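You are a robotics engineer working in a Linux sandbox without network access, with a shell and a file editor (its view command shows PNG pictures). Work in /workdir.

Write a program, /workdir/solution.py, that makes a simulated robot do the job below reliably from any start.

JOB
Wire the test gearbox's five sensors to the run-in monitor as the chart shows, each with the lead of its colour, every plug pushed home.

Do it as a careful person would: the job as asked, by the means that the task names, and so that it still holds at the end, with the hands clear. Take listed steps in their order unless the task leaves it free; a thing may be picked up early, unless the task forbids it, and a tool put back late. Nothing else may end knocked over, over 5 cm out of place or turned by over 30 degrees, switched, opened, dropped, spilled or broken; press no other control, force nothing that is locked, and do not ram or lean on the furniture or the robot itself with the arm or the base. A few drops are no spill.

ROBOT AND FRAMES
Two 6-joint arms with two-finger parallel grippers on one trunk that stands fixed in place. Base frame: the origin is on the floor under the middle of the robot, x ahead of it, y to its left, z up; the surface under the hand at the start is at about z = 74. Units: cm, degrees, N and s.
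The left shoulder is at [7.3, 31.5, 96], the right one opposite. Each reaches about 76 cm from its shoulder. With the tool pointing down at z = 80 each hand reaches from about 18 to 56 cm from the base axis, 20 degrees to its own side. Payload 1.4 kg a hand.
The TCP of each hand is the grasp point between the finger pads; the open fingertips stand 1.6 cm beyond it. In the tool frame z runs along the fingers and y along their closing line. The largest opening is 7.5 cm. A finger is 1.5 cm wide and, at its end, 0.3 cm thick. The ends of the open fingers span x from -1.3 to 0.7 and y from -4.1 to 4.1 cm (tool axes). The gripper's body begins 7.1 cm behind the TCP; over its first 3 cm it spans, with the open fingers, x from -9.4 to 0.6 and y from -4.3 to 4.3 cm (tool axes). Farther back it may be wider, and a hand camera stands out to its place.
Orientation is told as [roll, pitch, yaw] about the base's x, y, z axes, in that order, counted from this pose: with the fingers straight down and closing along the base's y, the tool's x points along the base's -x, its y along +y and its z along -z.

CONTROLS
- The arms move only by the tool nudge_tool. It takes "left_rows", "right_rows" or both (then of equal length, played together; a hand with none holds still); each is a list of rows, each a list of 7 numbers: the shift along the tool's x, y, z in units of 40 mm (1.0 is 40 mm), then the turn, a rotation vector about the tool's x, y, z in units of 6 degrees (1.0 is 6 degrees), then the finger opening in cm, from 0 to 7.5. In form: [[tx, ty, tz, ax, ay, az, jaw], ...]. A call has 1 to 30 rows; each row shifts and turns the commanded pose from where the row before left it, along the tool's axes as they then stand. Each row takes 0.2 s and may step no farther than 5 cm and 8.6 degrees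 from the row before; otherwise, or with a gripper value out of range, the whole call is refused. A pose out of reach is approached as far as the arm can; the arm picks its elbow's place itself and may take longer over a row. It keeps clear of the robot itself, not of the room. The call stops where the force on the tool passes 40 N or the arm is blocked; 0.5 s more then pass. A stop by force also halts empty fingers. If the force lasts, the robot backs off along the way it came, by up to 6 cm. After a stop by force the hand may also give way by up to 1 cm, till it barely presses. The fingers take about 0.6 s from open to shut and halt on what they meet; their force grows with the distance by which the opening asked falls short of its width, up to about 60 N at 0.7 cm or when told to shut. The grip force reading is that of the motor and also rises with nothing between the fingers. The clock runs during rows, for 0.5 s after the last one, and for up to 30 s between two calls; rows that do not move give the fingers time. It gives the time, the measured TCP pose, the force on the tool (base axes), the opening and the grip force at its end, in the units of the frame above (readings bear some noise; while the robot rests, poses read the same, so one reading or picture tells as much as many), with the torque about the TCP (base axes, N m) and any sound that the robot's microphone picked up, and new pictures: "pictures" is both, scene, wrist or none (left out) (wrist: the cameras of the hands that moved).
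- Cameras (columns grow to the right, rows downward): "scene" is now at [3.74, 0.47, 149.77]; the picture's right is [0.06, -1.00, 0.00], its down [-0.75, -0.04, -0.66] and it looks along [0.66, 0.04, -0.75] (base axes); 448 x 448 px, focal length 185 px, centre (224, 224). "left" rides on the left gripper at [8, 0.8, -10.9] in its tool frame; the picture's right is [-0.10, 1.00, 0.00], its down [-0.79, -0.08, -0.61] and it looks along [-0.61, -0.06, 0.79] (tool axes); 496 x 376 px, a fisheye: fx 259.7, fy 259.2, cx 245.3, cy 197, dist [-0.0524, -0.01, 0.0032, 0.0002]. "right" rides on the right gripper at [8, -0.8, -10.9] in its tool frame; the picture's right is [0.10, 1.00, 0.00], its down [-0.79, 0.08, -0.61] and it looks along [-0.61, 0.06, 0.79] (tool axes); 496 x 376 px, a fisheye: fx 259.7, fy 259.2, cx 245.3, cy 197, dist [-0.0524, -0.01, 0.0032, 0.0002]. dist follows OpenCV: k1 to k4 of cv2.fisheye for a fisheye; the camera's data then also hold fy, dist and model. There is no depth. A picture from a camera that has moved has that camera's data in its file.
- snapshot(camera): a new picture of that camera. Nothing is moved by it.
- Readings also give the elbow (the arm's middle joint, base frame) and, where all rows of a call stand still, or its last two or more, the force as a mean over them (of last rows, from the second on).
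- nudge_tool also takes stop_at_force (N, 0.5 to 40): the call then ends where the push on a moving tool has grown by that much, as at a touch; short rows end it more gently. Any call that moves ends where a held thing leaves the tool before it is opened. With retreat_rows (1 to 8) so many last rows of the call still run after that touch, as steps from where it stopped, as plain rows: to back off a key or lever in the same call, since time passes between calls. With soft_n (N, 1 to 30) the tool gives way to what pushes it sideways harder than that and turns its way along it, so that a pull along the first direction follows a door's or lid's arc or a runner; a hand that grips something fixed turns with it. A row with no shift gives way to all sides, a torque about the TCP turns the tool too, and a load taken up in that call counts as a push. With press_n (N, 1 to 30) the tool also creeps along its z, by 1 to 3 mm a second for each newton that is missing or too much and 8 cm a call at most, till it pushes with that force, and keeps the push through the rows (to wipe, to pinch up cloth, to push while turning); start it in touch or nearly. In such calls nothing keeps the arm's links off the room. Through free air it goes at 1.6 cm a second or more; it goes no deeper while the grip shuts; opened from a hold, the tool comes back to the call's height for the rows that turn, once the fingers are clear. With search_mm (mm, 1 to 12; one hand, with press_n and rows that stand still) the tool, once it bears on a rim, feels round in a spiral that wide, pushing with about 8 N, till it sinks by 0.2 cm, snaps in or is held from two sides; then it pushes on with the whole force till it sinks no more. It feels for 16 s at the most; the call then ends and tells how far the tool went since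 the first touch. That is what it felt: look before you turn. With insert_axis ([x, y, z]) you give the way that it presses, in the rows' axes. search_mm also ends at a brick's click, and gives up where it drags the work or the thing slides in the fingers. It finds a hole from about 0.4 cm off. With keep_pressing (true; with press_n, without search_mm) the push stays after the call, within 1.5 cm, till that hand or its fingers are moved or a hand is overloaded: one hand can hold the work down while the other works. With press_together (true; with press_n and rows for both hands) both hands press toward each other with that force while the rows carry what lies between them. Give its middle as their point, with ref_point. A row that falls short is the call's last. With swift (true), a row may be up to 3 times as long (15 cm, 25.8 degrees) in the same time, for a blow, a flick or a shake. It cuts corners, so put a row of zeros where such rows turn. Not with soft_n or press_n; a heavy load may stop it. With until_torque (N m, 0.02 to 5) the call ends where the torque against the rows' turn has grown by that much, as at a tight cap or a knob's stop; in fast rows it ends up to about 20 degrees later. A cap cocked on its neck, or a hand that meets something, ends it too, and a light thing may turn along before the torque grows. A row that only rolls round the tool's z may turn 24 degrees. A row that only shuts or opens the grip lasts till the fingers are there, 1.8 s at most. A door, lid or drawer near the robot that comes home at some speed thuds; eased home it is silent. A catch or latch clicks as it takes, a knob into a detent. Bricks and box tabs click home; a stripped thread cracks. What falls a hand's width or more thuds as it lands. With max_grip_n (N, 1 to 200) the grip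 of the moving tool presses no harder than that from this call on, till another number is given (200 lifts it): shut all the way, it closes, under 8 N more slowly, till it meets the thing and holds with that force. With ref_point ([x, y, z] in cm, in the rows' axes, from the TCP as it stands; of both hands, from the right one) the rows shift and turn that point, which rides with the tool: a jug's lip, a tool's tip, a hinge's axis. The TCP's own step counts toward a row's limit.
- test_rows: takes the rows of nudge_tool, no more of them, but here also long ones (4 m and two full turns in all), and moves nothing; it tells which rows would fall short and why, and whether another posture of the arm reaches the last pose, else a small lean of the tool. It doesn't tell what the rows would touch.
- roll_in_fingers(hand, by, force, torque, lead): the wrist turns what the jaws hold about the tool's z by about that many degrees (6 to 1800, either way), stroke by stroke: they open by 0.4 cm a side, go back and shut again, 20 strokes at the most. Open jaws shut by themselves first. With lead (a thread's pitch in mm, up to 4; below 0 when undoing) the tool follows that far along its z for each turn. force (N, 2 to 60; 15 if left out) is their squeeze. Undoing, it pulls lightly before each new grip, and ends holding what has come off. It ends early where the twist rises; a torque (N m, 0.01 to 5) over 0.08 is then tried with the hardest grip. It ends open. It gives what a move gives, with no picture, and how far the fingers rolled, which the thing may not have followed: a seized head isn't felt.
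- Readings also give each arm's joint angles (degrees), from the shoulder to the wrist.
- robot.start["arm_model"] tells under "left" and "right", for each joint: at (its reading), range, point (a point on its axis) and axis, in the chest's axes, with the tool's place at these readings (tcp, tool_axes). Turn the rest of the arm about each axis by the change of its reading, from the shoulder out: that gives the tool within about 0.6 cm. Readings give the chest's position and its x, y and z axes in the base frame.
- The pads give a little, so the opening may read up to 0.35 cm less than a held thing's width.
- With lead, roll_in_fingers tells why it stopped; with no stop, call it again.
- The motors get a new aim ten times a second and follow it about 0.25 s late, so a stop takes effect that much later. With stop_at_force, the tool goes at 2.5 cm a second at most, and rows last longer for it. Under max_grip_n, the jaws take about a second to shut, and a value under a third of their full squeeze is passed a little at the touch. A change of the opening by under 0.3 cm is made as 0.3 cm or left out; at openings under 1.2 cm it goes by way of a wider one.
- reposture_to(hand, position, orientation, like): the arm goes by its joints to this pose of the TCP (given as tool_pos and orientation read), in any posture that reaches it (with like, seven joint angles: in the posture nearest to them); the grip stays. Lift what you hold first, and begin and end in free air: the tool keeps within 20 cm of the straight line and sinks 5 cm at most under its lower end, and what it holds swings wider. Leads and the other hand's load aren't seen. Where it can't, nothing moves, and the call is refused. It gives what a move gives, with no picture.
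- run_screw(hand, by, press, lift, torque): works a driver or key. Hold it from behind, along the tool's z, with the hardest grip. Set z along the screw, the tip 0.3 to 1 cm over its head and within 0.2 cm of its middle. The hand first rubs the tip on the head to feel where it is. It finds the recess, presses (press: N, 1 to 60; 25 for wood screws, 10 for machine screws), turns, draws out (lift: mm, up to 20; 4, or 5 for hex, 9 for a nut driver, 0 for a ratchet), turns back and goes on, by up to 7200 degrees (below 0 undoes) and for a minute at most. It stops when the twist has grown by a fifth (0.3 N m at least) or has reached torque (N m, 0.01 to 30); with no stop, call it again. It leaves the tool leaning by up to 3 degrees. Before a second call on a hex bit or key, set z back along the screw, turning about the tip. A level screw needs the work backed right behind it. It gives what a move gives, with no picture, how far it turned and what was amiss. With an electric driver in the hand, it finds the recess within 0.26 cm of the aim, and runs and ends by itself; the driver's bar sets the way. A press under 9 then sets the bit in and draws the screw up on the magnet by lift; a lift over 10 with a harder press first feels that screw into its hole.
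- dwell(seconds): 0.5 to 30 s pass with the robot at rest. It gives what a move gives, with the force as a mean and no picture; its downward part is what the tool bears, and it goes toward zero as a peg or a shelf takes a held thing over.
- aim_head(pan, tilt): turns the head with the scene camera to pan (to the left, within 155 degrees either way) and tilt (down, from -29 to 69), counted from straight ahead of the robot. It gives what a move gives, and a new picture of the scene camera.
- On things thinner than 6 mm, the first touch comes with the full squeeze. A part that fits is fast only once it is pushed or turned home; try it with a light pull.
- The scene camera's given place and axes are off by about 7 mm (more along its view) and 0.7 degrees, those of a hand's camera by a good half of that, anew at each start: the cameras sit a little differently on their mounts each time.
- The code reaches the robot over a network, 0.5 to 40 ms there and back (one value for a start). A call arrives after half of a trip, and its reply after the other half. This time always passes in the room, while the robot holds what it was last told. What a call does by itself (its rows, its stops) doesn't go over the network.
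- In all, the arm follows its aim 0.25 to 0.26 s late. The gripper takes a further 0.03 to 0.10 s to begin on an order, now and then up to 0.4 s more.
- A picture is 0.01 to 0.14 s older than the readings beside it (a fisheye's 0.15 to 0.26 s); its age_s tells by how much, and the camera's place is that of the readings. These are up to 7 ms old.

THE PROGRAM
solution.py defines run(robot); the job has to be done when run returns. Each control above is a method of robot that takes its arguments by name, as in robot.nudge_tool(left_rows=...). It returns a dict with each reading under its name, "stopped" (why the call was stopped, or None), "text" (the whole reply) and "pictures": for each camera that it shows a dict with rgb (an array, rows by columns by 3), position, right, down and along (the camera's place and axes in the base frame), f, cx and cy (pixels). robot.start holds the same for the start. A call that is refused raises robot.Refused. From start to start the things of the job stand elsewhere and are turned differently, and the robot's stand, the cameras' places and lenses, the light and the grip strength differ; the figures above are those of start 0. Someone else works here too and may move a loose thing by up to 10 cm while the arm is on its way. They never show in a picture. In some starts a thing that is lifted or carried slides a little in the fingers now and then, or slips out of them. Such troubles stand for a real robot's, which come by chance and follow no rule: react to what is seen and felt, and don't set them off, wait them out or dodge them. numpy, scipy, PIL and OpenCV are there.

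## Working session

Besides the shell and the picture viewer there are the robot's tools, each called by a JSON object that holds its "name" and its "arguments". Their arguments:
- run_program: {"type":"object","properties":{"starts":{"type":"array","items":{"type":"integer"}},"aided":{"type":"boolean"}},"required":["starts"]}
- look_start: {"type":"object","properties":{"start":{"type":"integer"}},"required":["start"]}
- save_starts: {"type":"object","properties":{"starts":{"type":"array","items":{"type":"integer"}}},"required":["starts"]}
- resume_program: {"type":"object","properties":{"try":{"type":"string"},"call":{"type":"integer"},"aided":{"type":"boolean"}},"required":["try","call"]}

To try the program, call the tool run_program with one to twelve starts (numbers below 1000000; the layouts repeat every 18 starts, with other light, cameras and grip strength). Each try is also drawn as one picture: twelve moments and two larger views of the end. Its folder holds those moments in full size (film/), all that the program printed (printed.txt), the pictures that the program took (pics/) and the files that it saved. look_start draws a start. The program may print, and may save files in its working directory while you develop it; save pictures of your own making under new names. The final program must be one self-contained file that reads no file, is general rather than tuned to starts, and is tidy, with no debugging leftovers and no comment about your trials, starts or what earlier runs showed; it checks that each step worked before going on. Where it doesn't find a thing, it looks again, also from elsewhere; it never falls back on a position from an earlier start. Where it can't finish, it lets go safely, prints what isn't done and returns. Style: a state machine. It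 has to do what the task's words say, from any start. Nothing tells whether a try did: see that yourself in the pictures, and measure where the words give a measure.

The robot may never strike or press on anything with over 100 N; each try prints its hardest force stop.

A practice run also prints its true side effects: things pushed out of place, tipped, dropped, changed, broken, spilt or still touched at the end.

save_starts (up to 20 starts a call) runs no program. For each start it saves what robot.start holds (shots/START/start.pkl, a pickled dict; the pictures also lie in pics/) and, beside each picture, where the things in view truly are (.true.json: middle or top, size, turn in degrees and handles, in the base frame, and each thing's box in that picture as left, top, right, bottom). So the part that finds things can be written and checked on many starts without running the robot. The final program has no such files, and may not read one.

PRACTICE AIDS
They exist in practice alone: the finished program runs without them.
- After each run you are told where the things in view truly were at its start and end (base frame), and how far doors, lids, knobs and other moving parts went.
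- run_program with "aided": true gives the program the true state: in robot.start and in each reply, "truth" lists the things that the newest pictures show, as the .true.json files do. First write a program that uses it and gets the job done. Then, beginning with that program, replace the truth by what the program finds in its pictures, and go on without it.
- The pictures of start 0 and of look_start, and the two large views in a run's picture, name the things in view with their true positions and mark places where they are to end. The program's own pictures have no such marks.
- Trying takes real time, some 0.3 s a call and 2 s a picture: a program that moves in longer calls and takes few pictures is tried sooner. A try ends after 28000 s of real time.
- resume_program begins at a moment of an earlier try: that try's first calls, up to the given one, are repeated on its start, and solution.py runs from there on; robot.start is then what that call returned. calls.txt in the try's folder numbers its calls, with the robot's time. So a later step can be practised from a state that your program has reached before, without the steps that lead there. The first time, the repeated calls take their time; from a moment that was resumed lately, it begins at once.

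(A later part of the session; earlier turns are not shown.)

{"name": "run_program", "arguments": {"starts": [0,1,2,3], "aided": true}}

```text
start 0: the program ran to its end; ended at 1468 s after 932 calls; force stops 2, the hardest at 40 N; side effects: rig white lead b on the floor; picture: runs/024_start0/film.png
truly, at the start (base frame, cm): yellow lead middle [55.6, -32.2, 74.3]; yellow plug middle [37.6, -28.8, 74.7], turned -81.0 degrees; yellow plug middle [38.4, -33.5, 74.7], turned -81.0 degrees; red lead middle [65.4, 47.9, 74.3]; red plug middle [47.8, 51.6, 74.7], turned -94.0 degrees; red plug middle [47.4, 46.8, 74.7], turned -94.0 degrees; blue lead middle [52.2, -49.5, 74.3]; blue plug middle [35.9, -41.8, 74.7], turned -108.0 degrees; blue plug middle [34.4, -46.4, 74.7], turned -108.0 degrees; green lead middle [52.2, 36.1, 74.3]; green plug middle [35.5, 40.1, 74.7], turned -109.0 degrees; green plug middle [33.9, 35.6, 74.7], turned -109.0 degrees; white lead middle [54.3, 56.7, 74.3]; white plug middle [36.5, 59.9, 74.7], turned -92.0 degrees; white plug middle [36.3, 55.1, 74.7], turned -92.0 degrees
truly, at the end (base frame, cm): yellow lead middle [39.9, 7.2, 78.0]; yellow plug middle [48.0, -13.4, 79.0], turned 161.0 degrees; yellow plug middle [48.0, 27.8, 79.0], turned -90.0 degrees; red lead middle [29.0, -7.7, 62.0]; red plug middle [48.0, -8.2, 79.0], turned -90.0 degrees; red plug middle [24.6, -8.2, 35.0], turned 165.0 degrees; blue lead middle [52.2, -49.5, 74.3]; blue plug middle [35.9, -41.8, 74.7], turned -108.0 degrees; blue plug middle [34.4, -46.4, 74.7], turned -108.0 degrees; green lead middle [31.2, 1.6, 75.1]; green plug middle [47.4, -3.0, 79.0], turned 90.0 degrees
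335 white, aim: the plug sits askew in the fingers
506 white, aim: the pin does not find its hole
559 white, lay_out: stopped in row 11 (left hand): the arm was blocked; the commanded pose is now the measured one
666 green, push: stopped in row 11 (left hand): the force on the tool passed its limit at 40 N (the readings are f
681 green, push_again: the fingers did not get the plug
775 green, push: stopped in row 12 (left hand): the force on the tool passed its limit at 40 N (the readings are f
815 red, take_plug: the fingers shut to 0.36 cm, so not on the plug alone
932 END unplug 5 {'yellow': 1, 'red': 5, 'blue': 0, 'green': 2, 'white': 16, None: 0} 932 calls 2654 s 78 cpu

start 1: the program ran to its end; ended at 1428 s after 905 calls; force stops 3, the hardest at 40 N; side effects: rig blue lead b on the floor; rig green lead a is still touched; picture: runs/024_start1/film.png
truly, at the start (base frame, cm): yellow lead middle [53.6, -40.5, 74.4]; yellow plug middle [38.2, -31.1, 74.7], turned -113.0 degrees; yellow plug middle [36.2, -35.6, 74.7], turned -110.0 degrees; red lead middle [59.6, 42.7, 74.4]; red plug middle [42.9, 50.0, 74.7], turned -108.0 degrees; red plug middle [42.0, 45.3, 74.7], turned -106.0 degrees; blue lead middle [65.0, -46.9, 74.3]; blue plug middle [47.2, -47.5, 74.7], turned -89.0 degrees; blue plug middle [47.6, -51.4, 74.7], turned -81.0 degrees; green lead middle [57.9, 34.9, 75.2]; green plug middle [42.4, 33.5, 74.7], turned -102.0 degrees; green plug middle [41.4, 28.8, 74.7], turned -103.0 degrees; white lead middle [51.8, 47.1, 74.3]; white plug middle [35.2, 54.1, 74.7], turned -105.0 degrees; white plug middle [33.9, 49.5, 74.7], turned -105.0 degrees
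truly, at the end (base frame, cm): yellow lead middle [35.7, 5.8, 76.1]; yellow plug middle [48.0, -13.4, 79.0], turned 79.0 degrees; yellow plug middle [48.0, 27.8, 79.0], turned -90.0 degrees; red lead middle [32.3, 6.5, 75.6]; red plug middle [48.0, -8.2, 79.0], turned 90.0 degrees; red plug middle [48.0, 22.6, 79.0], turned 90.0 degrees; blue lead middle [36.0, 4.4, 1.8]; green lead middle [40.7, 8.3, 77.0]; green plug middle [46.2, 11.6, 78.9], turned -13.0 degrees; green plug middle [48.0, -3.0, 79.0], turned -83.0 degrees; white lead middle [37.0, -6.8, 77.0]; white plug middle [48.0, 6.0, 79.0], turned -90.0 degrees; white plug middle [48.0, -23.8, 79.0], turned 96.0 degrees
113 yellow, take_plug: the fingers shut to 1.78 cm, so not on the plug alone
127 yellow, take_plug: the fingers shut to 1.85 cm, so not on the plug alone
181 yellow, push: stopped in row 11 (left hand): the force on the tool passed its limit at 40 N (the readings are 
204 yellow, take_plug: the fingers shut to 1.85 cm, so not on the plug alone
256 yellow, aim: the pin does not find its hole
327 blue, lay_out: stopped in row 13 (right hand): the arm was blocked; the commanded pose is now the measured one
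644 white, aim: the pin does not find its hole
709 red, push: stopped in row 11 (left hand): the force on the tool passed its limit at 40 N (the readings are fro
745 red, push: stopped in row 15 (left hand): the arm was blocked (hand on something outside); the commanded pose 
757 red, push: stopped in row 15 (left hand): the arm was blocked; the commanded pose is now the measured one
788 green, find_plug: stopped in row 1 (left hand): the held thing left the tool; the commanded pose is now the me
848 green, push: stopped in row 10 (left hand): the force on the tool passed its limit at 40 N (the readings are f
880 green, take_plug: the fingers shut to 1.96 cm, so not on the plug alone
905 END aim 7 {'yellow': 8, 'red': 0, 'blue': 10, 'green': 4, 'white': 3, None: 0} 905 calls 2914 s 61 cpu

start 2: the program ran to its end; ended at 1416 s after 906 calls; force stops 0; side effects: rig yellow lead a on the floor; rig yellow lead b on the floor; rig blue lead b is still touched; picture: runs/024_start2/film.png
truly, at the start (base frame, cm): yellow lead middle [47.7, -24.0, 80.4]; yellow plug middle [34.7, -20.5, 74.7], turned -89.0 degrees; yellow plug middle [34.8, -25.3, 74.7], turned -89.0 degrees; red lead middle [67.6, 47.7, 74.3]; red plug middle [51.0, 52.1, 74.8], turned -101.0 degrees; red plug middle [50.1, 47.4, 74.7], turned -101.0 degrees; blue lead middle [58.4, -34.7, 74.3]; blue plug middle [41.6, -41.3, 74.7], turned -61.0 degrees; blue plug middle [44.0, -45.5, 74.7], turned -61.0 degrees; green lead middle [53.7, 35.9, 74.3]; green plug middle [43.6, 30.8, 74.7], turned -113.0 degrees; green plug middle [41.7, 26.4, 74.7], turned -113.0 degrees; white lead middle [53.2, 54.2, 74.3]; white plug middle [38.3, 57.3, 74.7], turned -125.0 degrees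; white plug middle [35.6, 53.4, 74.7], turned -125.0 degrees
truly, at the end (base frame, cm): yellow lead middle [39.3, -4.5, 1.0]; red lead middle [43.9, 7.0, 78.6]; red plug middle [48.0, 22.6, 79.0], turned 90.0 degrees; red plug middle [48.0, -8.2, 79.0], turned 102.0 degrees; blue lead middle [33.6, 0.2, 76.4]; blue plug middle [48.0, 17.2, 79.0], turned 95.0 degrees; blue plug middle [43.6, -17.4, 79.8], turned 90.0 degrees; green lead middle [33.2, 10.0, 75.9]; green plug middle [48.0, 11.6, 79.0], turned -90.0 degrees; green plug middle [48.0, -3.0, 79.0], turned 90.0 degrees; white lead middle [35.4, -8.9, 75.9]; white plug middle [48.0, 6.0, 79.0], turned 90.0 degrees; white plug middle [48.0, -23.8, 79.0], turned 90.0 degrees
78 yellow, take_plug: the plug does not lie as it was seen
657 blue, push: stopped in row 15 (right hand): the arm was blocked; the commanded pose is now the measured one
672 blue, push: stopped in row 15 (left hand): the arm was blocked; the commanded pose is now the measured one
686 blue, push: stopped in row 15 (left hand): the arm was blocked; the commanded pose is now the measured one
706 blue, take_plug: the fingers shut to 0.0 cm, so not on the plug alone
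723 blue, take_plug: the fingers shut to 0.0 cm, so not on the plug alone
732 blue, take_plug: the plug does not lie as it was seen
749 blue, take_plug: the fingers shut to 0.0 cm, so not on the plug alone
758 blue, take_plug: the plug does not lie as it was seen
906 END aim 7 {'yellow': 9, 'red': 1, 'blue': 6, 'green': 5, 'white': 0, None: 0} 906 calls 2185 s 47 cpu

start 3: the program ran to its end; ended at 1278 s after 902 calls; force stops 0; side effects: none; picture: runs/024_start3/film.png
truly, at the start (base frame, cm): yellow lead middle [49.0, -31.2, 80.9]; yellow plug middle [35.9, -34.3, 74.7], turned -66.0 degrees; yellow plug middle [37.8, -38.7, 74.7], turned -66.0 degrees; red lead middle [53.1, 35.0, 74.4]; red plug middle [38.1, 44.3, 74.7], turned -115.0 degrees; red plug middle [35.4, 40.1, 74.7], turned -111.0 degrees; blue lead middle [56.3, -44.3, 74.3]; blue plug middle [38.6, -47.8, 74.7], turned -71.0 degrees; blue plug middle [40.1, -52.4, 74.7], turned -71.0 degrees; green lead middle [64.4, 36.9, 74.4]; green plug middle [46.4, 36.9, 74.8], turned -88.0 degrees; green plug middle [47.0, 32.2, 74.7], turned -86.0 degrees; white lead middle [64.8, 44.0, 74.4]; white plug middle [49.7, 52.5, 74.7], turned -110.0 degrees; white plug middle [46.6, 48.4, 74.7], turned -110.0 degrees
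truly, at the end (base frame, cm): yellow lead middle [48.8, -31.0, 80.9]; yellow plug middle [35.9, -34.2, 74.7], turned -67.0 degrees; yellow plug middle [37.8, -38.8, 74.7], turned -66.0 degrees; red lead middle [52.9, 35.3, 74.4]; red plug middle [37.5, 44.5, 74.7], turned -113.0 degrees; red plug middle [35.4, 40.1, 74.7], turned -111.0 degrees; blue lead middle [56.3, -44.3, 74.3]; blue plug middle [38.6, -47.8, 74.7], turned -71.0 degrees; blue plug middle [40.1, -52.4, 74.7], turned -71.0 degrees; green lead middle [49.1, 45.6, 74.4]; green plug middle [48.1, 29.7, 74.7], turned 168.0 degrees; green plug middle [51.6, 27.6, 75.3], turned 171.0 degrees; white lead middle [31.6, -18.4, 77.3]; white plug middle [47.9, -28.8, 79.0], turned 91.0 degrees; white plug middle [35.0, 3.4, 75.0], turned -80.0 degrees
plug alone
335 white, take_plug: the fingers shut to 0.0 cm, so not on the plug alone
352 white, take_plug: the fingers shut to 0.0 cm, so not on the plug alone
369 green, take_plug: the fingers shut to 0.0 cm, so not on the plug alone
385 green, take_plug: the fingers shut to 0.0 cm, so not on the plug alone
401 green, take_plug: the fingers shut to 0.0 cm, so not on the plug alone
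420 green, take_plug: the fingers shut to 0.0 cm, so not on the plug alone
439 green, take_plug: the fingers shut to 0.0 cm, so not on the plug alone
458 green, take_plug: the fingers shut to 0.0 cm, so not on the plug alone
477 green, take_plug: the fingers shut to 0.0 cm, so not on the plug alone
496 green, take_plug: the fingers shut to 0.0 cm, so not on the plug alone
515 green, take_plug: the fingers shut to 0.0 cm, so not on the plug alone
534 green, take_plug: the fingers shut to 0.0 cm, so not on the plug alone
553 green, take_plug: the fingers shut to 0.0 cm, so not on the plug alone
572 green, take_plug: the fingers shut to 0.0 cm, so not on the plug alone
591 green, take_plug: the fingers shut to 0.0 cm, so not on the plug alone
610 green, take_plug: the fingers shut to 0.0 cm, so not on the plug alone
626 red, take_plug: the fingers shut to 0.0 cm, so not on the plug alone
642 red, take_plug: the fingers shut to 0.0 cm, so not on the plug alone
658 red, take_plug: the fingers shut to 0.0 cm, so not on the plug alone
674 red, take_plug: the fingers shut to 0.0 cm, so not on the plug alone
693 red, take_plug: the fingers shut to 0.0 cm, so not on the plug alone
712 red, take_plug: the fingers shut to 0.0 cm, so not on the plug alone
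731 red, take_plug: the fingers shut to 0.0 cm, so not on the plug alone
750 red, take_plug: the fingers shut to 0.0 cm, so not on the plug alone
769 red, take_plug: the fingers shut to 0.0 cm, so not on the plug alone
788 red, take_plug: the fingers shut to 0.0 cm, so not on the plug alone
807 red, take_plug: the fingers shut to 0.0 cm, so not on the plug alone
826 red, take_plug: the fingers shut to 0.0 cm, so not on the plug alone
845 red, take_plug: the fingers shut to 0.0 cm, so not on the plug alone
864 red, take_plug: the fingers shut to 0.0 cm, so not on the plug alone
881 yellow, take_plug: the fingers shut to 0.0 cm, so not on the plug alone
897 yellow, take_plug: the fingers shut to 0.0 cm, so not on the plug alone
902 END take_plug 1 {'yellow': 2, 'red': 14, 'blue': 0, 'green': 14, 'white': 14, None: 0} 902 calls 1444 s 69 cpu
```

```bash
cd /workdir; ls; ls runs | tail -12; wc -l src/*.py; ls runs/024_start0 | head -30
```

```text
__pycache__
an1.py
an2.py
an3.py
an4.py
an5.py
ba1.py
ba2.py
ba3.py
ba4.py
ba5.py
base.py
build.sh
chk1.py
col1.py
core.py
crop.py
data
dev.py
ef.py
exp
film.py
harvest.py
mont.py
pics
reach2.py
reach3.py
runs
shots
show.py
solution.py
src
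src_draft1
src_draft2
start0
t1.py
t2.py
t3.py
t4.py
top.py
tp1.py
v
v1.py
v2.py
v3.py
v4.py
v5.py
zoom.py
017_start0
018_start0
019_start0
019_start2
020_start2
021_start0
022_start0
023_start0
024_start0
024_start1
024_start2
024_start3
  167 src/a_geom.py
  312 src/b_arm.py
  132 src/c_stand.py
  223 src/d_plugs.py
  192 src/e_bench.py
  485 src/g_job.py
 1511 total
calls.txt
ck
dev.txt
film
film.png
log.pkl
pics
printed.txt
solution.py
views.pkl
```

```bash
cd /workdir; cat src/g_job.py
```

```text
# ---------------------------------------------------------------- the job

MOUTH = PLUG_COLLAR - PLUG_TIP
PATIENCE = 14
PECKS = ((0.0, 0.0), (0.0, 0.25), (0.0, -0.25), (0.25, 0.0), (-0.25, 0.0), (0.0, 0.5), (0.0, -0.5))


def spread(*deviations):
    return np.diag(np.square(deviations))


class Job:
    """A state machine: each state is a method that does one step, checks it and names the next state."""

    def __init__(self, robot):
        self.robot = robot
        self.calibration = Calibration()
        self.arms = [Arm(robot, hand, self.calibration) for hand in HANDS]
        self.bench = Bench(self.calibration)
        self.chart = {}
        self.efforts = dict.fromkeys((*COLOURS, None), 0)
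        self.tried = []
        self.colour = None
        self.socket = None
        self.placings = 0
        self.pushes = 0
        self.inspections = 0
        self.state = "read_chart"

    def step(self):
        try:
            self.state = getattr(self, self.state)()
        except (Setback, self.robot.Refused) as trouble:
            print(f"{self.colour or 'setting up'}, {self.state}: {trouble}")
            self.efforts[self.colour] += 1
            self.state = "recover"

    def log(self, *words):
        pass

    # -- helpers

    def use(self, arm):
        """Make this arm the working one, with the other out of its way."""
        if arm is not self.arm:
            self.rest()
        self.arm = arm

    def travel(self, goal, jaw=None, step=4.0):
        """Take the hand to a pose by the lowest way that keeps clear of everything."""
        arm, clearance = self.arm, self.bench.clearance
        tool = arm.tool()
        least = min(1.5, clearance(tool) - 0.3, clearance(goal) - 0.3)
        for height, back in ((10.0, 0.0), (10.0, 5.0), (16.0, 2.0), (24.0, 0.0), (24.0, 8.0), (7.0, 2.0)):
            vias = [shifted(pose, [-back, 0, max(0.0, BENCH_Z + height - pose[2, 3])]) for pose in (tool, goal)]
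            vias = [via for via, end in zip(vias, (tool, goal)) if separation(via, end)[0] > 1.0 and arm.reaches(via)]
            path = arm.route([*vias, goal], step)
            if all(clearance(arm.chain.forward(angles)) > least for angles in path):
                return arm.follow(path, jaw)
        raise Setback("no clear way for the hand")

    def rest(self):
        self.travel(self.arm.facing([27.0, self.arm.side * 44.0, BENCH_Z + 22.0], 20.0))

    def survey(self, x, y, colours):
        """Look down at a stretch of the bench; gives the plugs of these colours that are seen."""
        arm, place = self.arm, apply(self.bench.stand, [x, y, 17.0])
        for pose in (tool_pose(place, 10.0), tool_pose(place, 20.0), arm.facing(place, 30.0), arm.facing(place, 40.0)):
            if arm.reaches(pose, bend=30.0) and self.bench.clearance(pose) > 0.5:
                self.travel(pose, jaw=1.5)
                found = self.bench.note(Sight(arm.look()), colours)
                self.log("survey", y, found)
                return found
        return {colour: [] for colour in colours}

    def merge(self, colour, plugs):
        old = [p for p in self.bench.loose[colour] if all(separation(p, q)[0] > 2.6 for q in plugs)]
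        self.bench.loose[colour] = (plugs + old)[:2]

    def open_sockets(self, colour):
        return [socket for socket in self.chart[colour] if socket not in self.bench.filled]

    def seated_socket(self):
        return next(socket for socket in self.chart[self.colour] if socket in self.bench.filled)

    def wirers(self, sockets):
        """The arms that reach all of these sockets."""
        return [arm for arm in self.arms if all(self.bench.plan_roll(arm, socket) is not None for socket in sockets)]

    def errands(self, colour, carrier):
        """For a lead with both ends loose: who could take the second plug, with the socket for the first."""
        first, second = self.chart[colour]
        return [(taker, socket) for socket, other in ((first, second), (second, first))
                for taker in self.wirers([other]) if carrier in self.wirers([socket])]

    def nearest_wirer(self, socket):
        return min(self.wirers([socket]), key=lambda arm: -arm.side * (SOCKET_Y[socket] - 4.0))

    def failures(self, plug, arm, forward):
        """How often taking this plug in this way has come to nothing."""
        return sum(separation(plug, old)[0] < 3.0 for old, *way in self.tried if way == [arm, forward])

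    def depth(self):
        """How far the held plug is beyond home."""
        return (inverse(self.bench.seated_pose(self.socket)) @ self.arm.tool() @ self.held)[0, 3]

    def in_line(self, depth, twist=0.0):
        """The tool's pose with the held plug in line with its socket."""
        return shifted(self.bench.seated_pose(self.socket, depth, self.roll + twist), self.offset) @ inverse(self.held)

    def press(self, depths, forces, twists=None):
        """Go through these depths in line with the socket, pushing with these forces."""
        arm, path, loads = self.arm, [], []
        angles, axis = arm.angles(), self.bench.stand[:3, 0]
        for depth, force, twist in zip(depths, forces, twists or [0.0] * len(forces)):
            angles = arm.chain.solve(self.in_line(depth, twist), angles, exact=False)
            path.append(angles)
            loads.append(arm.strain(angles, self.held[:3, 3], force * axis))
        arm.follow(path, loads=loads)

    def look_at_held(self):
        """Correct the calibration by the open holes, and see how the plug sits in the fingers."""
        arm = self.arm
        view = arm.look()
        holes = register(arm, view, 1.0, 1, self.bench.empty_sockets())
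        tool = arm.tool()
        plug, _, share = trace_plug(Sight(view), self.colour, tool @ self.held, spread(0.4, 0.06, 0.3, 0.7, 7.0, 0.7))
        change = inverse(tool @ self.held) @ plug
        if share > 0.45:
            self.held = inverse(tool) @ plug
        self.log("held", holes, arm.width, share, change[:3, 3], rotvec(change[:3, :3])[1], tool @ self.held @ frame([1.6, 0, 0]))
        return share > 0.45

    def look_at_socket(self, socket):
        """How far beyond home the plug in a socket is, seen from above; None if there is no such plug."""
        arm, bench = self.arm, self.bench
        view = arm.look()
        holes = register(arm, view, 1.0, 1, bench.empty_sockets())
        plug, _, share = trace_plug(Sight(view), bench.filled[socket], bench.seated_pose(socket, -0.6, self.roll / 2),
                                    spread(0.8, 0.12, 0.06, 15.0, 1.0, 1.0))
        depth = (inverse(bench.seated_pose(socket)) @ plug)[0, 3]
        self.log("seat", socket, holes, depth, share)
        return depth if share > 0.5 else None

    def over_socket(self, socket):
        return shifted(self.bench.seated_pose(socket, 0.0, self.roll) @ inverse(HELD_FORWARD), [-2.0, 0, 8.0])

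    def grip_seated(self):
        """Take hold of the plug in the current socket."""
        self.use(self.nearest_wirer(self.socket))
        arm = self.arm
        self.roll, self.offset, self.held = self.bench.plan_roll(arm, self.socket), np.zeros(3), HELD_FORWARD
        self.forward = self.ready = True
        self.travel(self.over_socket(self.socket), jaw=3.2)
        depth = self.look_at_socket(self.socket)
        if depth is None:
            del self.bench.filled[self.socket]
            raise Setback("the plug is not in its socket")
        grip = self.in_line(depth)
        arm.move(shifted(grip, [-0.3, 0, 2.5]), grip, step=1.5)
        arm.settle(grip, slack=(0.15, 0.1, 0.1), lean=1.2, tries=3)
        self.held = between_fingers(arm.tool(), self.bench.seated_pose(self.socket, depth))
        if not arm.shut():
            arm.release()
            raise Setback("the fingers did not get the plug")

    def set_down(self, y, yaw):
        """Set the held plug down in front of the stand, as near to this y and yaw as there is room."""
        arm = self.arm
        y = arm.side * np.clip(arm.side * y, -16.0, 48.0)
        for shift, share in itertools.product((0.0, 6.0, 12.0), (1.0, 0.7, 0.4, 0.0)):
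            place = np.array([self.bench.stand[0, 3] - 11.0, y + shift * np.sign(arm.side * 25.0 - y), BENCH_Z + 3.5])
            pose = arm.facing(place, GRIP_TILT, share * np.clip(wrap(yaw - arm.bearing(place)), -70.0, 70.0))
            if arm.reaches(pose, hover_pose(pose), bend=30.0) and self.bench.clearance(pose) > 0.5:
                self.travel(pose, step=3.0)
                arm.release(4.0)
                self.bench.loose[self.colour][1:] = [pose]
                self.log("set down")
                return
        raise Setback("no place to set the plug down")

    # -- states

    def read_chart(self):
        self.chart = {"yellow": (0, 7), "red": (1, 6), "blue": (2, 8), "green": (3, 5), "white": (4, 9)}
        self.calibration.values[-3:] = [48.5, 0, 0]
        for arm in self.arms:
            arm.take_over(tool_pose([33.0, arm.side * 38.0, 93.0], 20.0))
        return "calibrate"

    def calibrate(self):
        for arm in self.arms:
            self.arm, seen = arm, 0
            for x, y, z, tilt, yaw in ((38, 16, 87, 55, 0), (40, 2, 84, 55, 0), (38, 20, 88, 55, -40),
                                       (36, 8, 88, 50, 20), (40, 26, 84, 55, 0)):
                arm.move(tool_pose([x, arm.side * y, z], tilt, arm.side * yaw))
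                least = 7 if not seen and arm is self.arms[0] else 3
                seen += bool(register(arm, arm.look(), 1.0 if seen else 4.5, least))
            for y in (22.0, 12.0, 30.0):
                arm.move(tool_pose([34.0, arm.side * y, 84.0]))
                if register_fingers(arm, arm.look()):
                    break
            self.log("calibrated", arm.hand, seen, y, self.calibration.values[-3:])
            for y in ((34.0, 52.0) if arm.side > 0 else (-24.0, -42.0)):
                for colour, plugs in self.survey(-14.0, y, COLOURS).items():
                    self.merge(colour, plugs)
            self.rest()
        return "choose_lead"

    def choose_lead(self):
        """Next comes a lead that has to change hands, else the one with the best place to lay it out."""
        options = []
        for colour in COLOURS:
            sockets, plugs = self.open_sockets(colour), self.bench.loose[colour]
            if sockets and self.efforts[colour] < PATIENCE:
                arm = min(self.wirers(sockets), key=lambda arm: -arm.side * sum(plug[1, 3] for plug in plugs))
                plan = self.bench.plan_laying(colour, arm, self.errands(colour, arm))
                passes = bool(plugs) and plugs[0][1, 3] * arm.side < -10.0
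                options.append(((plan[0] if plan else 50.0) - 100.0 * passes + 20.0 * (not plugs)
                                + 200.0 * (self.efforts[colour] >= PATIENCE // 2), colour))
        if not options:
            return "inspect"
        self.colour, self.placings = min(options)[1], 0
        self.log("lead", self.colour, options)
        return "find_plug"

    def find_plug(self):
        """Look for the lead's loose plugs, first where they should be, and choose one and a grip for it."""
        colour, bench = self.colour, self.bench
        sockets = self.open_sockets(colour)
        if not sockets or self.efforts[colour] >= PATIENCE:
            return "choose_lead"
        wirers = self.wirers(sockets)
        expected = [plug[:3, 3] for plug in bench.loose[colour]]
        likely = [bench.local(place)[1] for place in expected] or [SOCKET_Y[sockets[0]]]
        places = [(-14.0, np.clip(y + 5.0 * np.sign(20.0 - abs(y)) * np.sign(y), -44.0, 52.0)) for y in likely]
        places += sorted([(-14.0, y) for y in np.arange(-44.0, 53.0, 16.0)] + [(0.0, y) for y in (46.0, 56.0, -36.0, -46.0)],
                         key=lambda place: abs(place[1] - likely[0]) + 1.5 * place[0])
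        bench.loose[colour], options = [], []
        for index, (x, y) in enumerate(places):
            self.use(self.arm if y * self.arm.side > -14.0 else self.arms[self.arm.side > 0])
            self.merge(colour, self.survey(x, y, [colour])[colour])
            options = []
            for plug, arm, forward in itertools.product(bench.loose[colour], self.arms, (True, False)):
                mismatch = bench.plan_grip(arm, plug, forward, bend=32.0)
                if mismatch is not None:
                    cost = abs(mismatch) / 12.0 + bench.clutter(colour, plug, 2.5, 2.0) + 2.0 * (arm is not self.arm)
                    cost += max(0.0, 3.0 - bench.clearance(grip_pose(plug, forward, mismatch))) / 2.0
                    cost += 10.0 * (not forward) + 20.0 * (arm not in wirers) + 6.0 * self.failures(plug, arm, forward)
                    options.append((cost, plug, arm, forward))
            settled = options and (min(option[0] for option in options) < 18.0 or index + 1 >= len(likely))
            if settled or len(bench.loose[colour]) >= len(sockets) and len(sockets) == 1:
                break
        if options:
            _, self.plug, arm, self.forward = min(options, key=lambda option: option[0])
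            self.ready = self.forward and arm in wirers
            others = [plug[:3, 3] for plug in bench.loose[colour] if plug is not self.plug]
            others += sorted(expected, key=lambda place: -np.linalg.norm(place - self.plug[:3, 3]))
            self.partner = (others + [self.plug[:3, 3]])[0]
            if len(sockets) == 2 or self.ready or self.placings < 2:
                self.use(arm)
                return "take_plug"
        if len(sockets) == 1:
            self.socket = self.seated_socket()
            self.efforts[colour] += 1
            return "unplug"
        self.efforts[colour] += PATIENCE // 2
        return "choose_lead"

    def take_plug(self):
        """Look at the plug from above and from between the fingers, and grip it."""
        arm, colour, plug, forward = self.arm, self.colour, self.plug, self.forward
        self.bench.loose[colour] = [plug, frame(self.partner)][:len(self.open_sockets(colour))]
        jaw = (3.2, 2.3, 3.8)[self.failures(plug, arm, forward) % 3]
        self.tried.append((plug, arm, forward))

        def plan():
            mismatch = self.bench.plan_grip(arm, plug, forward, 30.0)
            if mismatch is None:
                raise Setback("the plug cannot be gripped as it lies")
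            return mismatch

        for _ in range(3):
            mismatch = plan()
            self.travel(hover_pose(grip_pose(plug, forward, mismatch)), jaw=jaw + 0.03 * abs(mismatch))
            sight = Sight(arm.look())
            fit, _, seen = sight.plug_near(colour, plug[:3, 3], heading_of(plug) + np.arange(-24, 25, 12), 2.5)
            self.log("hover", seen, fit, mismatch, forward, arm.hand)
            distance, angle = separation(seen, plug)
            if fit < 0.42 or angle > 90.0:
                raise Setback("the plug does not lie as it was seen")
            plug = seen
            if distance < 1.5 and angle < 15.0:
                break
        ray = np.r_[apply(inverse(plug), sight.view.pose[:3, 3]), 0, 0, 0]
        doubt = spread(0.4, 0.3, 0.3, 4.0, 6.0, 5.0) + np.outer(ray, ray) / (ray @ ray)
        plug, doubt, share = trace_plug(sight, colour, plug, doubt)
        self.log("above", plug, np.degrees(np.arcsin(-plug[2, 0])), share)
        mismatch = plan()
        grip = grip_pose(plug, forward, mismatch)
        arm.move(shifted(grip, [0, 0, 3.0]), shifted(grip, [0, 0, 0.9]), step=1.5)
        closer, _, share = trace_plug(Sight(arm.look()), colour, plug, doubt + spread(0.15, 0.15, 0.15, 1.0, 1.0, 1.0))
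        self.log("low", closer, np.degrees(np.arcsin(-closer[2, 0])), share)
        if share > 0.35:
            plug = closer
        grip = grip_pose(plug, forward, mismatch)
        arm.move(grip)
        arm.settle(grip, slack=(0.2, 0.2, 0.12), lean=2.5, tries=2)
        self.held = between_fingers(arm.tool(), plug)
        self.log("gripping", arm.tool()[:3, 3] - grip[:3, 3], arm.force)
        if not arm.shut():
            width = arm.width
            arm.release(jaw)
            raise Setback(f"the fingers shut to {width} cm, so not on the plug alone")
        self.log("gripped", arm.width, forward, self.ready)
        self.tried.pop()
        self.aims = 0
        if len(self.open_sockets(colour)) == 2:
            return "lay_out"
        self.socket = self.open_sockets(colour)[0]
        return "aim" if self.ready else "put_down"

    def lay_out(self):
        """Lift the lead till its other plug dangles, and lay that where it can be gripped forward."""
        arm, colour, forward, bench = self.arm, self.colour, self.forward, self.bench
        if self.ready:
            errands = self.errands(colour, arm)
        else:
            errands = [(taker, None) for taker in self.wirers(self.chart[colour])]
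            self.efforts[colour] += 1
        plan = bench.plan_laying(colour, arm, errands)
        if plan is None:
            raise Setback("no place to lay the lead out")
        _, spot, self.socket = plan
        self.log("spot", spot, self.socket, plan[0])
        tool = arm.tool()
        over = np.array([np.clip(self.partner[0], 39.0, 46.0), arm.side * np.clip(arm.side * self.partner[1], 2.0, 54.0), 0])
        while not arm.reaches(hang_pose(arm, over, forward)):
            over += 0.2 * (np.array([40.0, arm.side * 30.0, 0]) - over)
        between = (over + tool[:3, 3]) / 2
        bench.loose[colour] = [frame(over), spot]
        bench.leads[colour][:] = 0.0
        self.travel(arm.facing([*between[:2], BENCH_Z + 36.0], 55.0))
        arm.move(hang_pose(arm, over, forward))
        self.log("hung")
        bench.loose[colour].reverse()
        arm.move(hang_pose(arm, apply(spot, [4.0, 0, 0]), forward), step=2.0)
        self.log("over spot")
        arm.move(*[hang_pose(arm, apply(spot, [-along, 0, 0]), forward, lower)
                   for along, lower in ((-3.0, 4.0), (2.0, 9.0), (9.0, 15.0), (21.0, 27.0))], step=2.5)
        self.log("laid")
        self.placings = 0
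        if self.ready:
            del bench.loose[colour][1:]
            return "aim"
        way = np.sign(spot[1, 0])
        self.set_down(spot[1, 3] - way * (LEAD_SPAN + 1.0), way * 90.0 + 180.0 * (forward))
        return "find_plug"

    def put_down(self):
        """Set the held plug down so that it can be gripped afresh."""
        arm, colour = self.arm, self.colour
        self.placings += 1
        self.efforts[colour] += 1
        sockets, plug = self.open_sockets(colour), None
        if len(sockets) == 1:
            plug = self.bench.plan_placing(colour, arm, self.forward, self.wirers(sockets), self.seated_socket())
        self.log("placing", plug)
        if plug is None:
            self.set_down(arm.tool()[1, 3], 0.0)
            return "find_plug"
        pose = shifted(grip_pose(plug, self.forward), [0, 0, 0.5])
        self.travel(hover_pose(pose), step=3.0)
        arm.move(pose, step=2.0)
        arm.release(3.4)
        self.bench.loose[colour] = [plug]
        self.log("set down")
        return "find_plug"

    def aim(self):
        """Bring the pin before its socket, and see the hole and how the plug sits in the fingers."""
        arm, bench = self.arm, self.bench
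        self.aims += 1
        if self.aims > 3:
            raise Setback("the pin does not find its hole")
        self.roll, self.offset, self.misses, self.pushes = bench.plan_roll(arm, self.socket), np.zeros(3), 0, 0
        pose = bench.seated_pose(self.socket, -7.0, self.roll) @ frame([0, 0, -1.6]) @ inverse(HELD_FORWARD)
        if self.aims == 1:
            self.travel(pose, step=3.0)
        else:
            arm.move(pose, step=2.0)
        self.look_at_held()
        if separation(self.held, HELD_FORWARD)[1] > 20.0 or not arm.reaches(self.in_line(0.0), self.in_line(MOUTH - 1.0)):
            raise Setback("the plug sits askew in the fingers")
        return "enter"

    def enter(self):
        """Feel the pin into its hole."""
        arm = self.arm
        self.offset = np.array([0, *PECKS[self.misses]]) * (1.0 if self.aims % 2 else -1.0)
        pose, tip = self.in_line(MOUTH - 0.7), apply(self.held, [PLUG_TIP, 0, 0])
        arm.move(pose, step=1.5)
        arm.settle(pose, tip, slack=(0.3, 0.07, 0.07), lean=1.5)
        self.log("before", apply(arm.tool(), tip) - apply(pose, tip))
        self.press(MOUTH + np.linspace(-0.3, 1.3, 6), [0, 1, 3, 5, 7, 8])
        self.log("entered", self.depth() - MOUTH, apply(arm.tool(), tip) - apply(pose, tip), arm.force)
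        if self.depth() > MOUTH + 0.75:
            self.look_at_held()
            plug = inverse(self.bench.seated_pose(self.socket)) @ arm.tool() @ self.held
            stray = apply(plug, [PLUG_COLLAR - plug[0, 3], 0, 0])[1:]
            self.log("check", self.depth() - MOUTH, stray, rotvec(plug[:3, :3]))
            if self.depth() > MOUTH + 0.6 and np.linalg.norm(stray) < 0.55:
                return "push"
            self.misses = len(PECKS)
        self.press([MOUTH, MOUTH - 0.5, MOUTH - 1.0], [3, 0, 0])
        self.misses += 1
        return "enter" if self.misses < len(PECKS) else "aim"

    def push(self):
        """Twist and push the plug home, let go and see that it is there."""
        arm, bench, socket = self.arm, self.bench, self.socket
        force = min(22.0 + 3.0 * self.pushes, 30.0)
        self.pushes += 1
        self.offset = np.zeros(3)
        rows = np.arange(18)
        try:
            self.press(np.interp(rows, [0, 7], [self.depth(), 0.1]), np.interp(rows, [0, 7, 14, 17], [9.0, force, force, 0.0]),
                       [0, 3, 6, 0, -6, -6, 0, 6, 6, 0, -6, -6, 0, 4, 0, 0, 0, 0])
        except Setback as trouble:
            print(f"{self.colour}, push: {trouble}")
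        self.log("pushed", self.depth(), arm.force)
        arm.release()
        bench.filled[socket] = self.colour
        arm.move(shifted(arm.tool(), [-0.5, 0, 2.5]), self.over_socket(socket), step=2.0)
        if arm.astray:
            arm.take_over(arm.reading)
        depth = self.look_at_socket(socket)
        self.log("released", depth)
        if depth is None:
            del bench.filled[socket]
            bench.loose[self.colour].insert(0, bench.seated_pose(socket))
            raise Setback("the plug is not in its socket")
        if depth < -0.2 - 0.05 * (self.pushes > 1) and self.pushes < 4:
            return "push_again"
        if not self.open_sockets(self.colour):
            bench.loose[self.colour] = []
        return "find_plug"

    def push_again(self):
        self.grip_seated()
        return "push"

    def unplug(self):
        """Draw the seated plug out again, to lay the lead out anew."""
        self.grip_seated()
        rows = np.arange(12)
        self.press(np.interp(rows, [0, 11], [0.0, MOUTH - 2.0]), np.interp(rows, [0, 3, 6], [-5.0, -15.0, 0.0]))
        self.log("unplugged", self.depth())
        del self.bench.filled[self.socket]
        self.partner = ([plug[:3, 3] for plug in self.bench.loose[self.colour]] + [self.arm.tool()[:3, 3]])[0]
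        self.aims = 0
        return "lay_out"

    def recover(self):
        """After a setback: get the hand clear and its command in step, and take up the lead again."""
        arm = self.arm
        if self.efforts[self.colour] > 2 * PATIENCE or self.colour is None:
            return None
        if not arm.holding:
            arm.release(3.4)
        tool = arm.tool()
        back = 4.0 if arm.holding and self.bench.local(tool[:3, 3])[0] > -9.0 else 1.0
        poses = [shifted(tool, [-back, 0, 0.5]), shifted(tool, [-back, 0, max(0.5, BENCH_Z + 11.0 - tool[2, 3])])]
        if arm.reaches(*poses):
            arm.move(*poses[not arm.holding:], step=3.0)
        if arm.astray:
            arm.take_over(arm.reading)
        return "put_down" if arm.holding else "find_plug"

    def inspect(self):
        self.rest()
        return None
```

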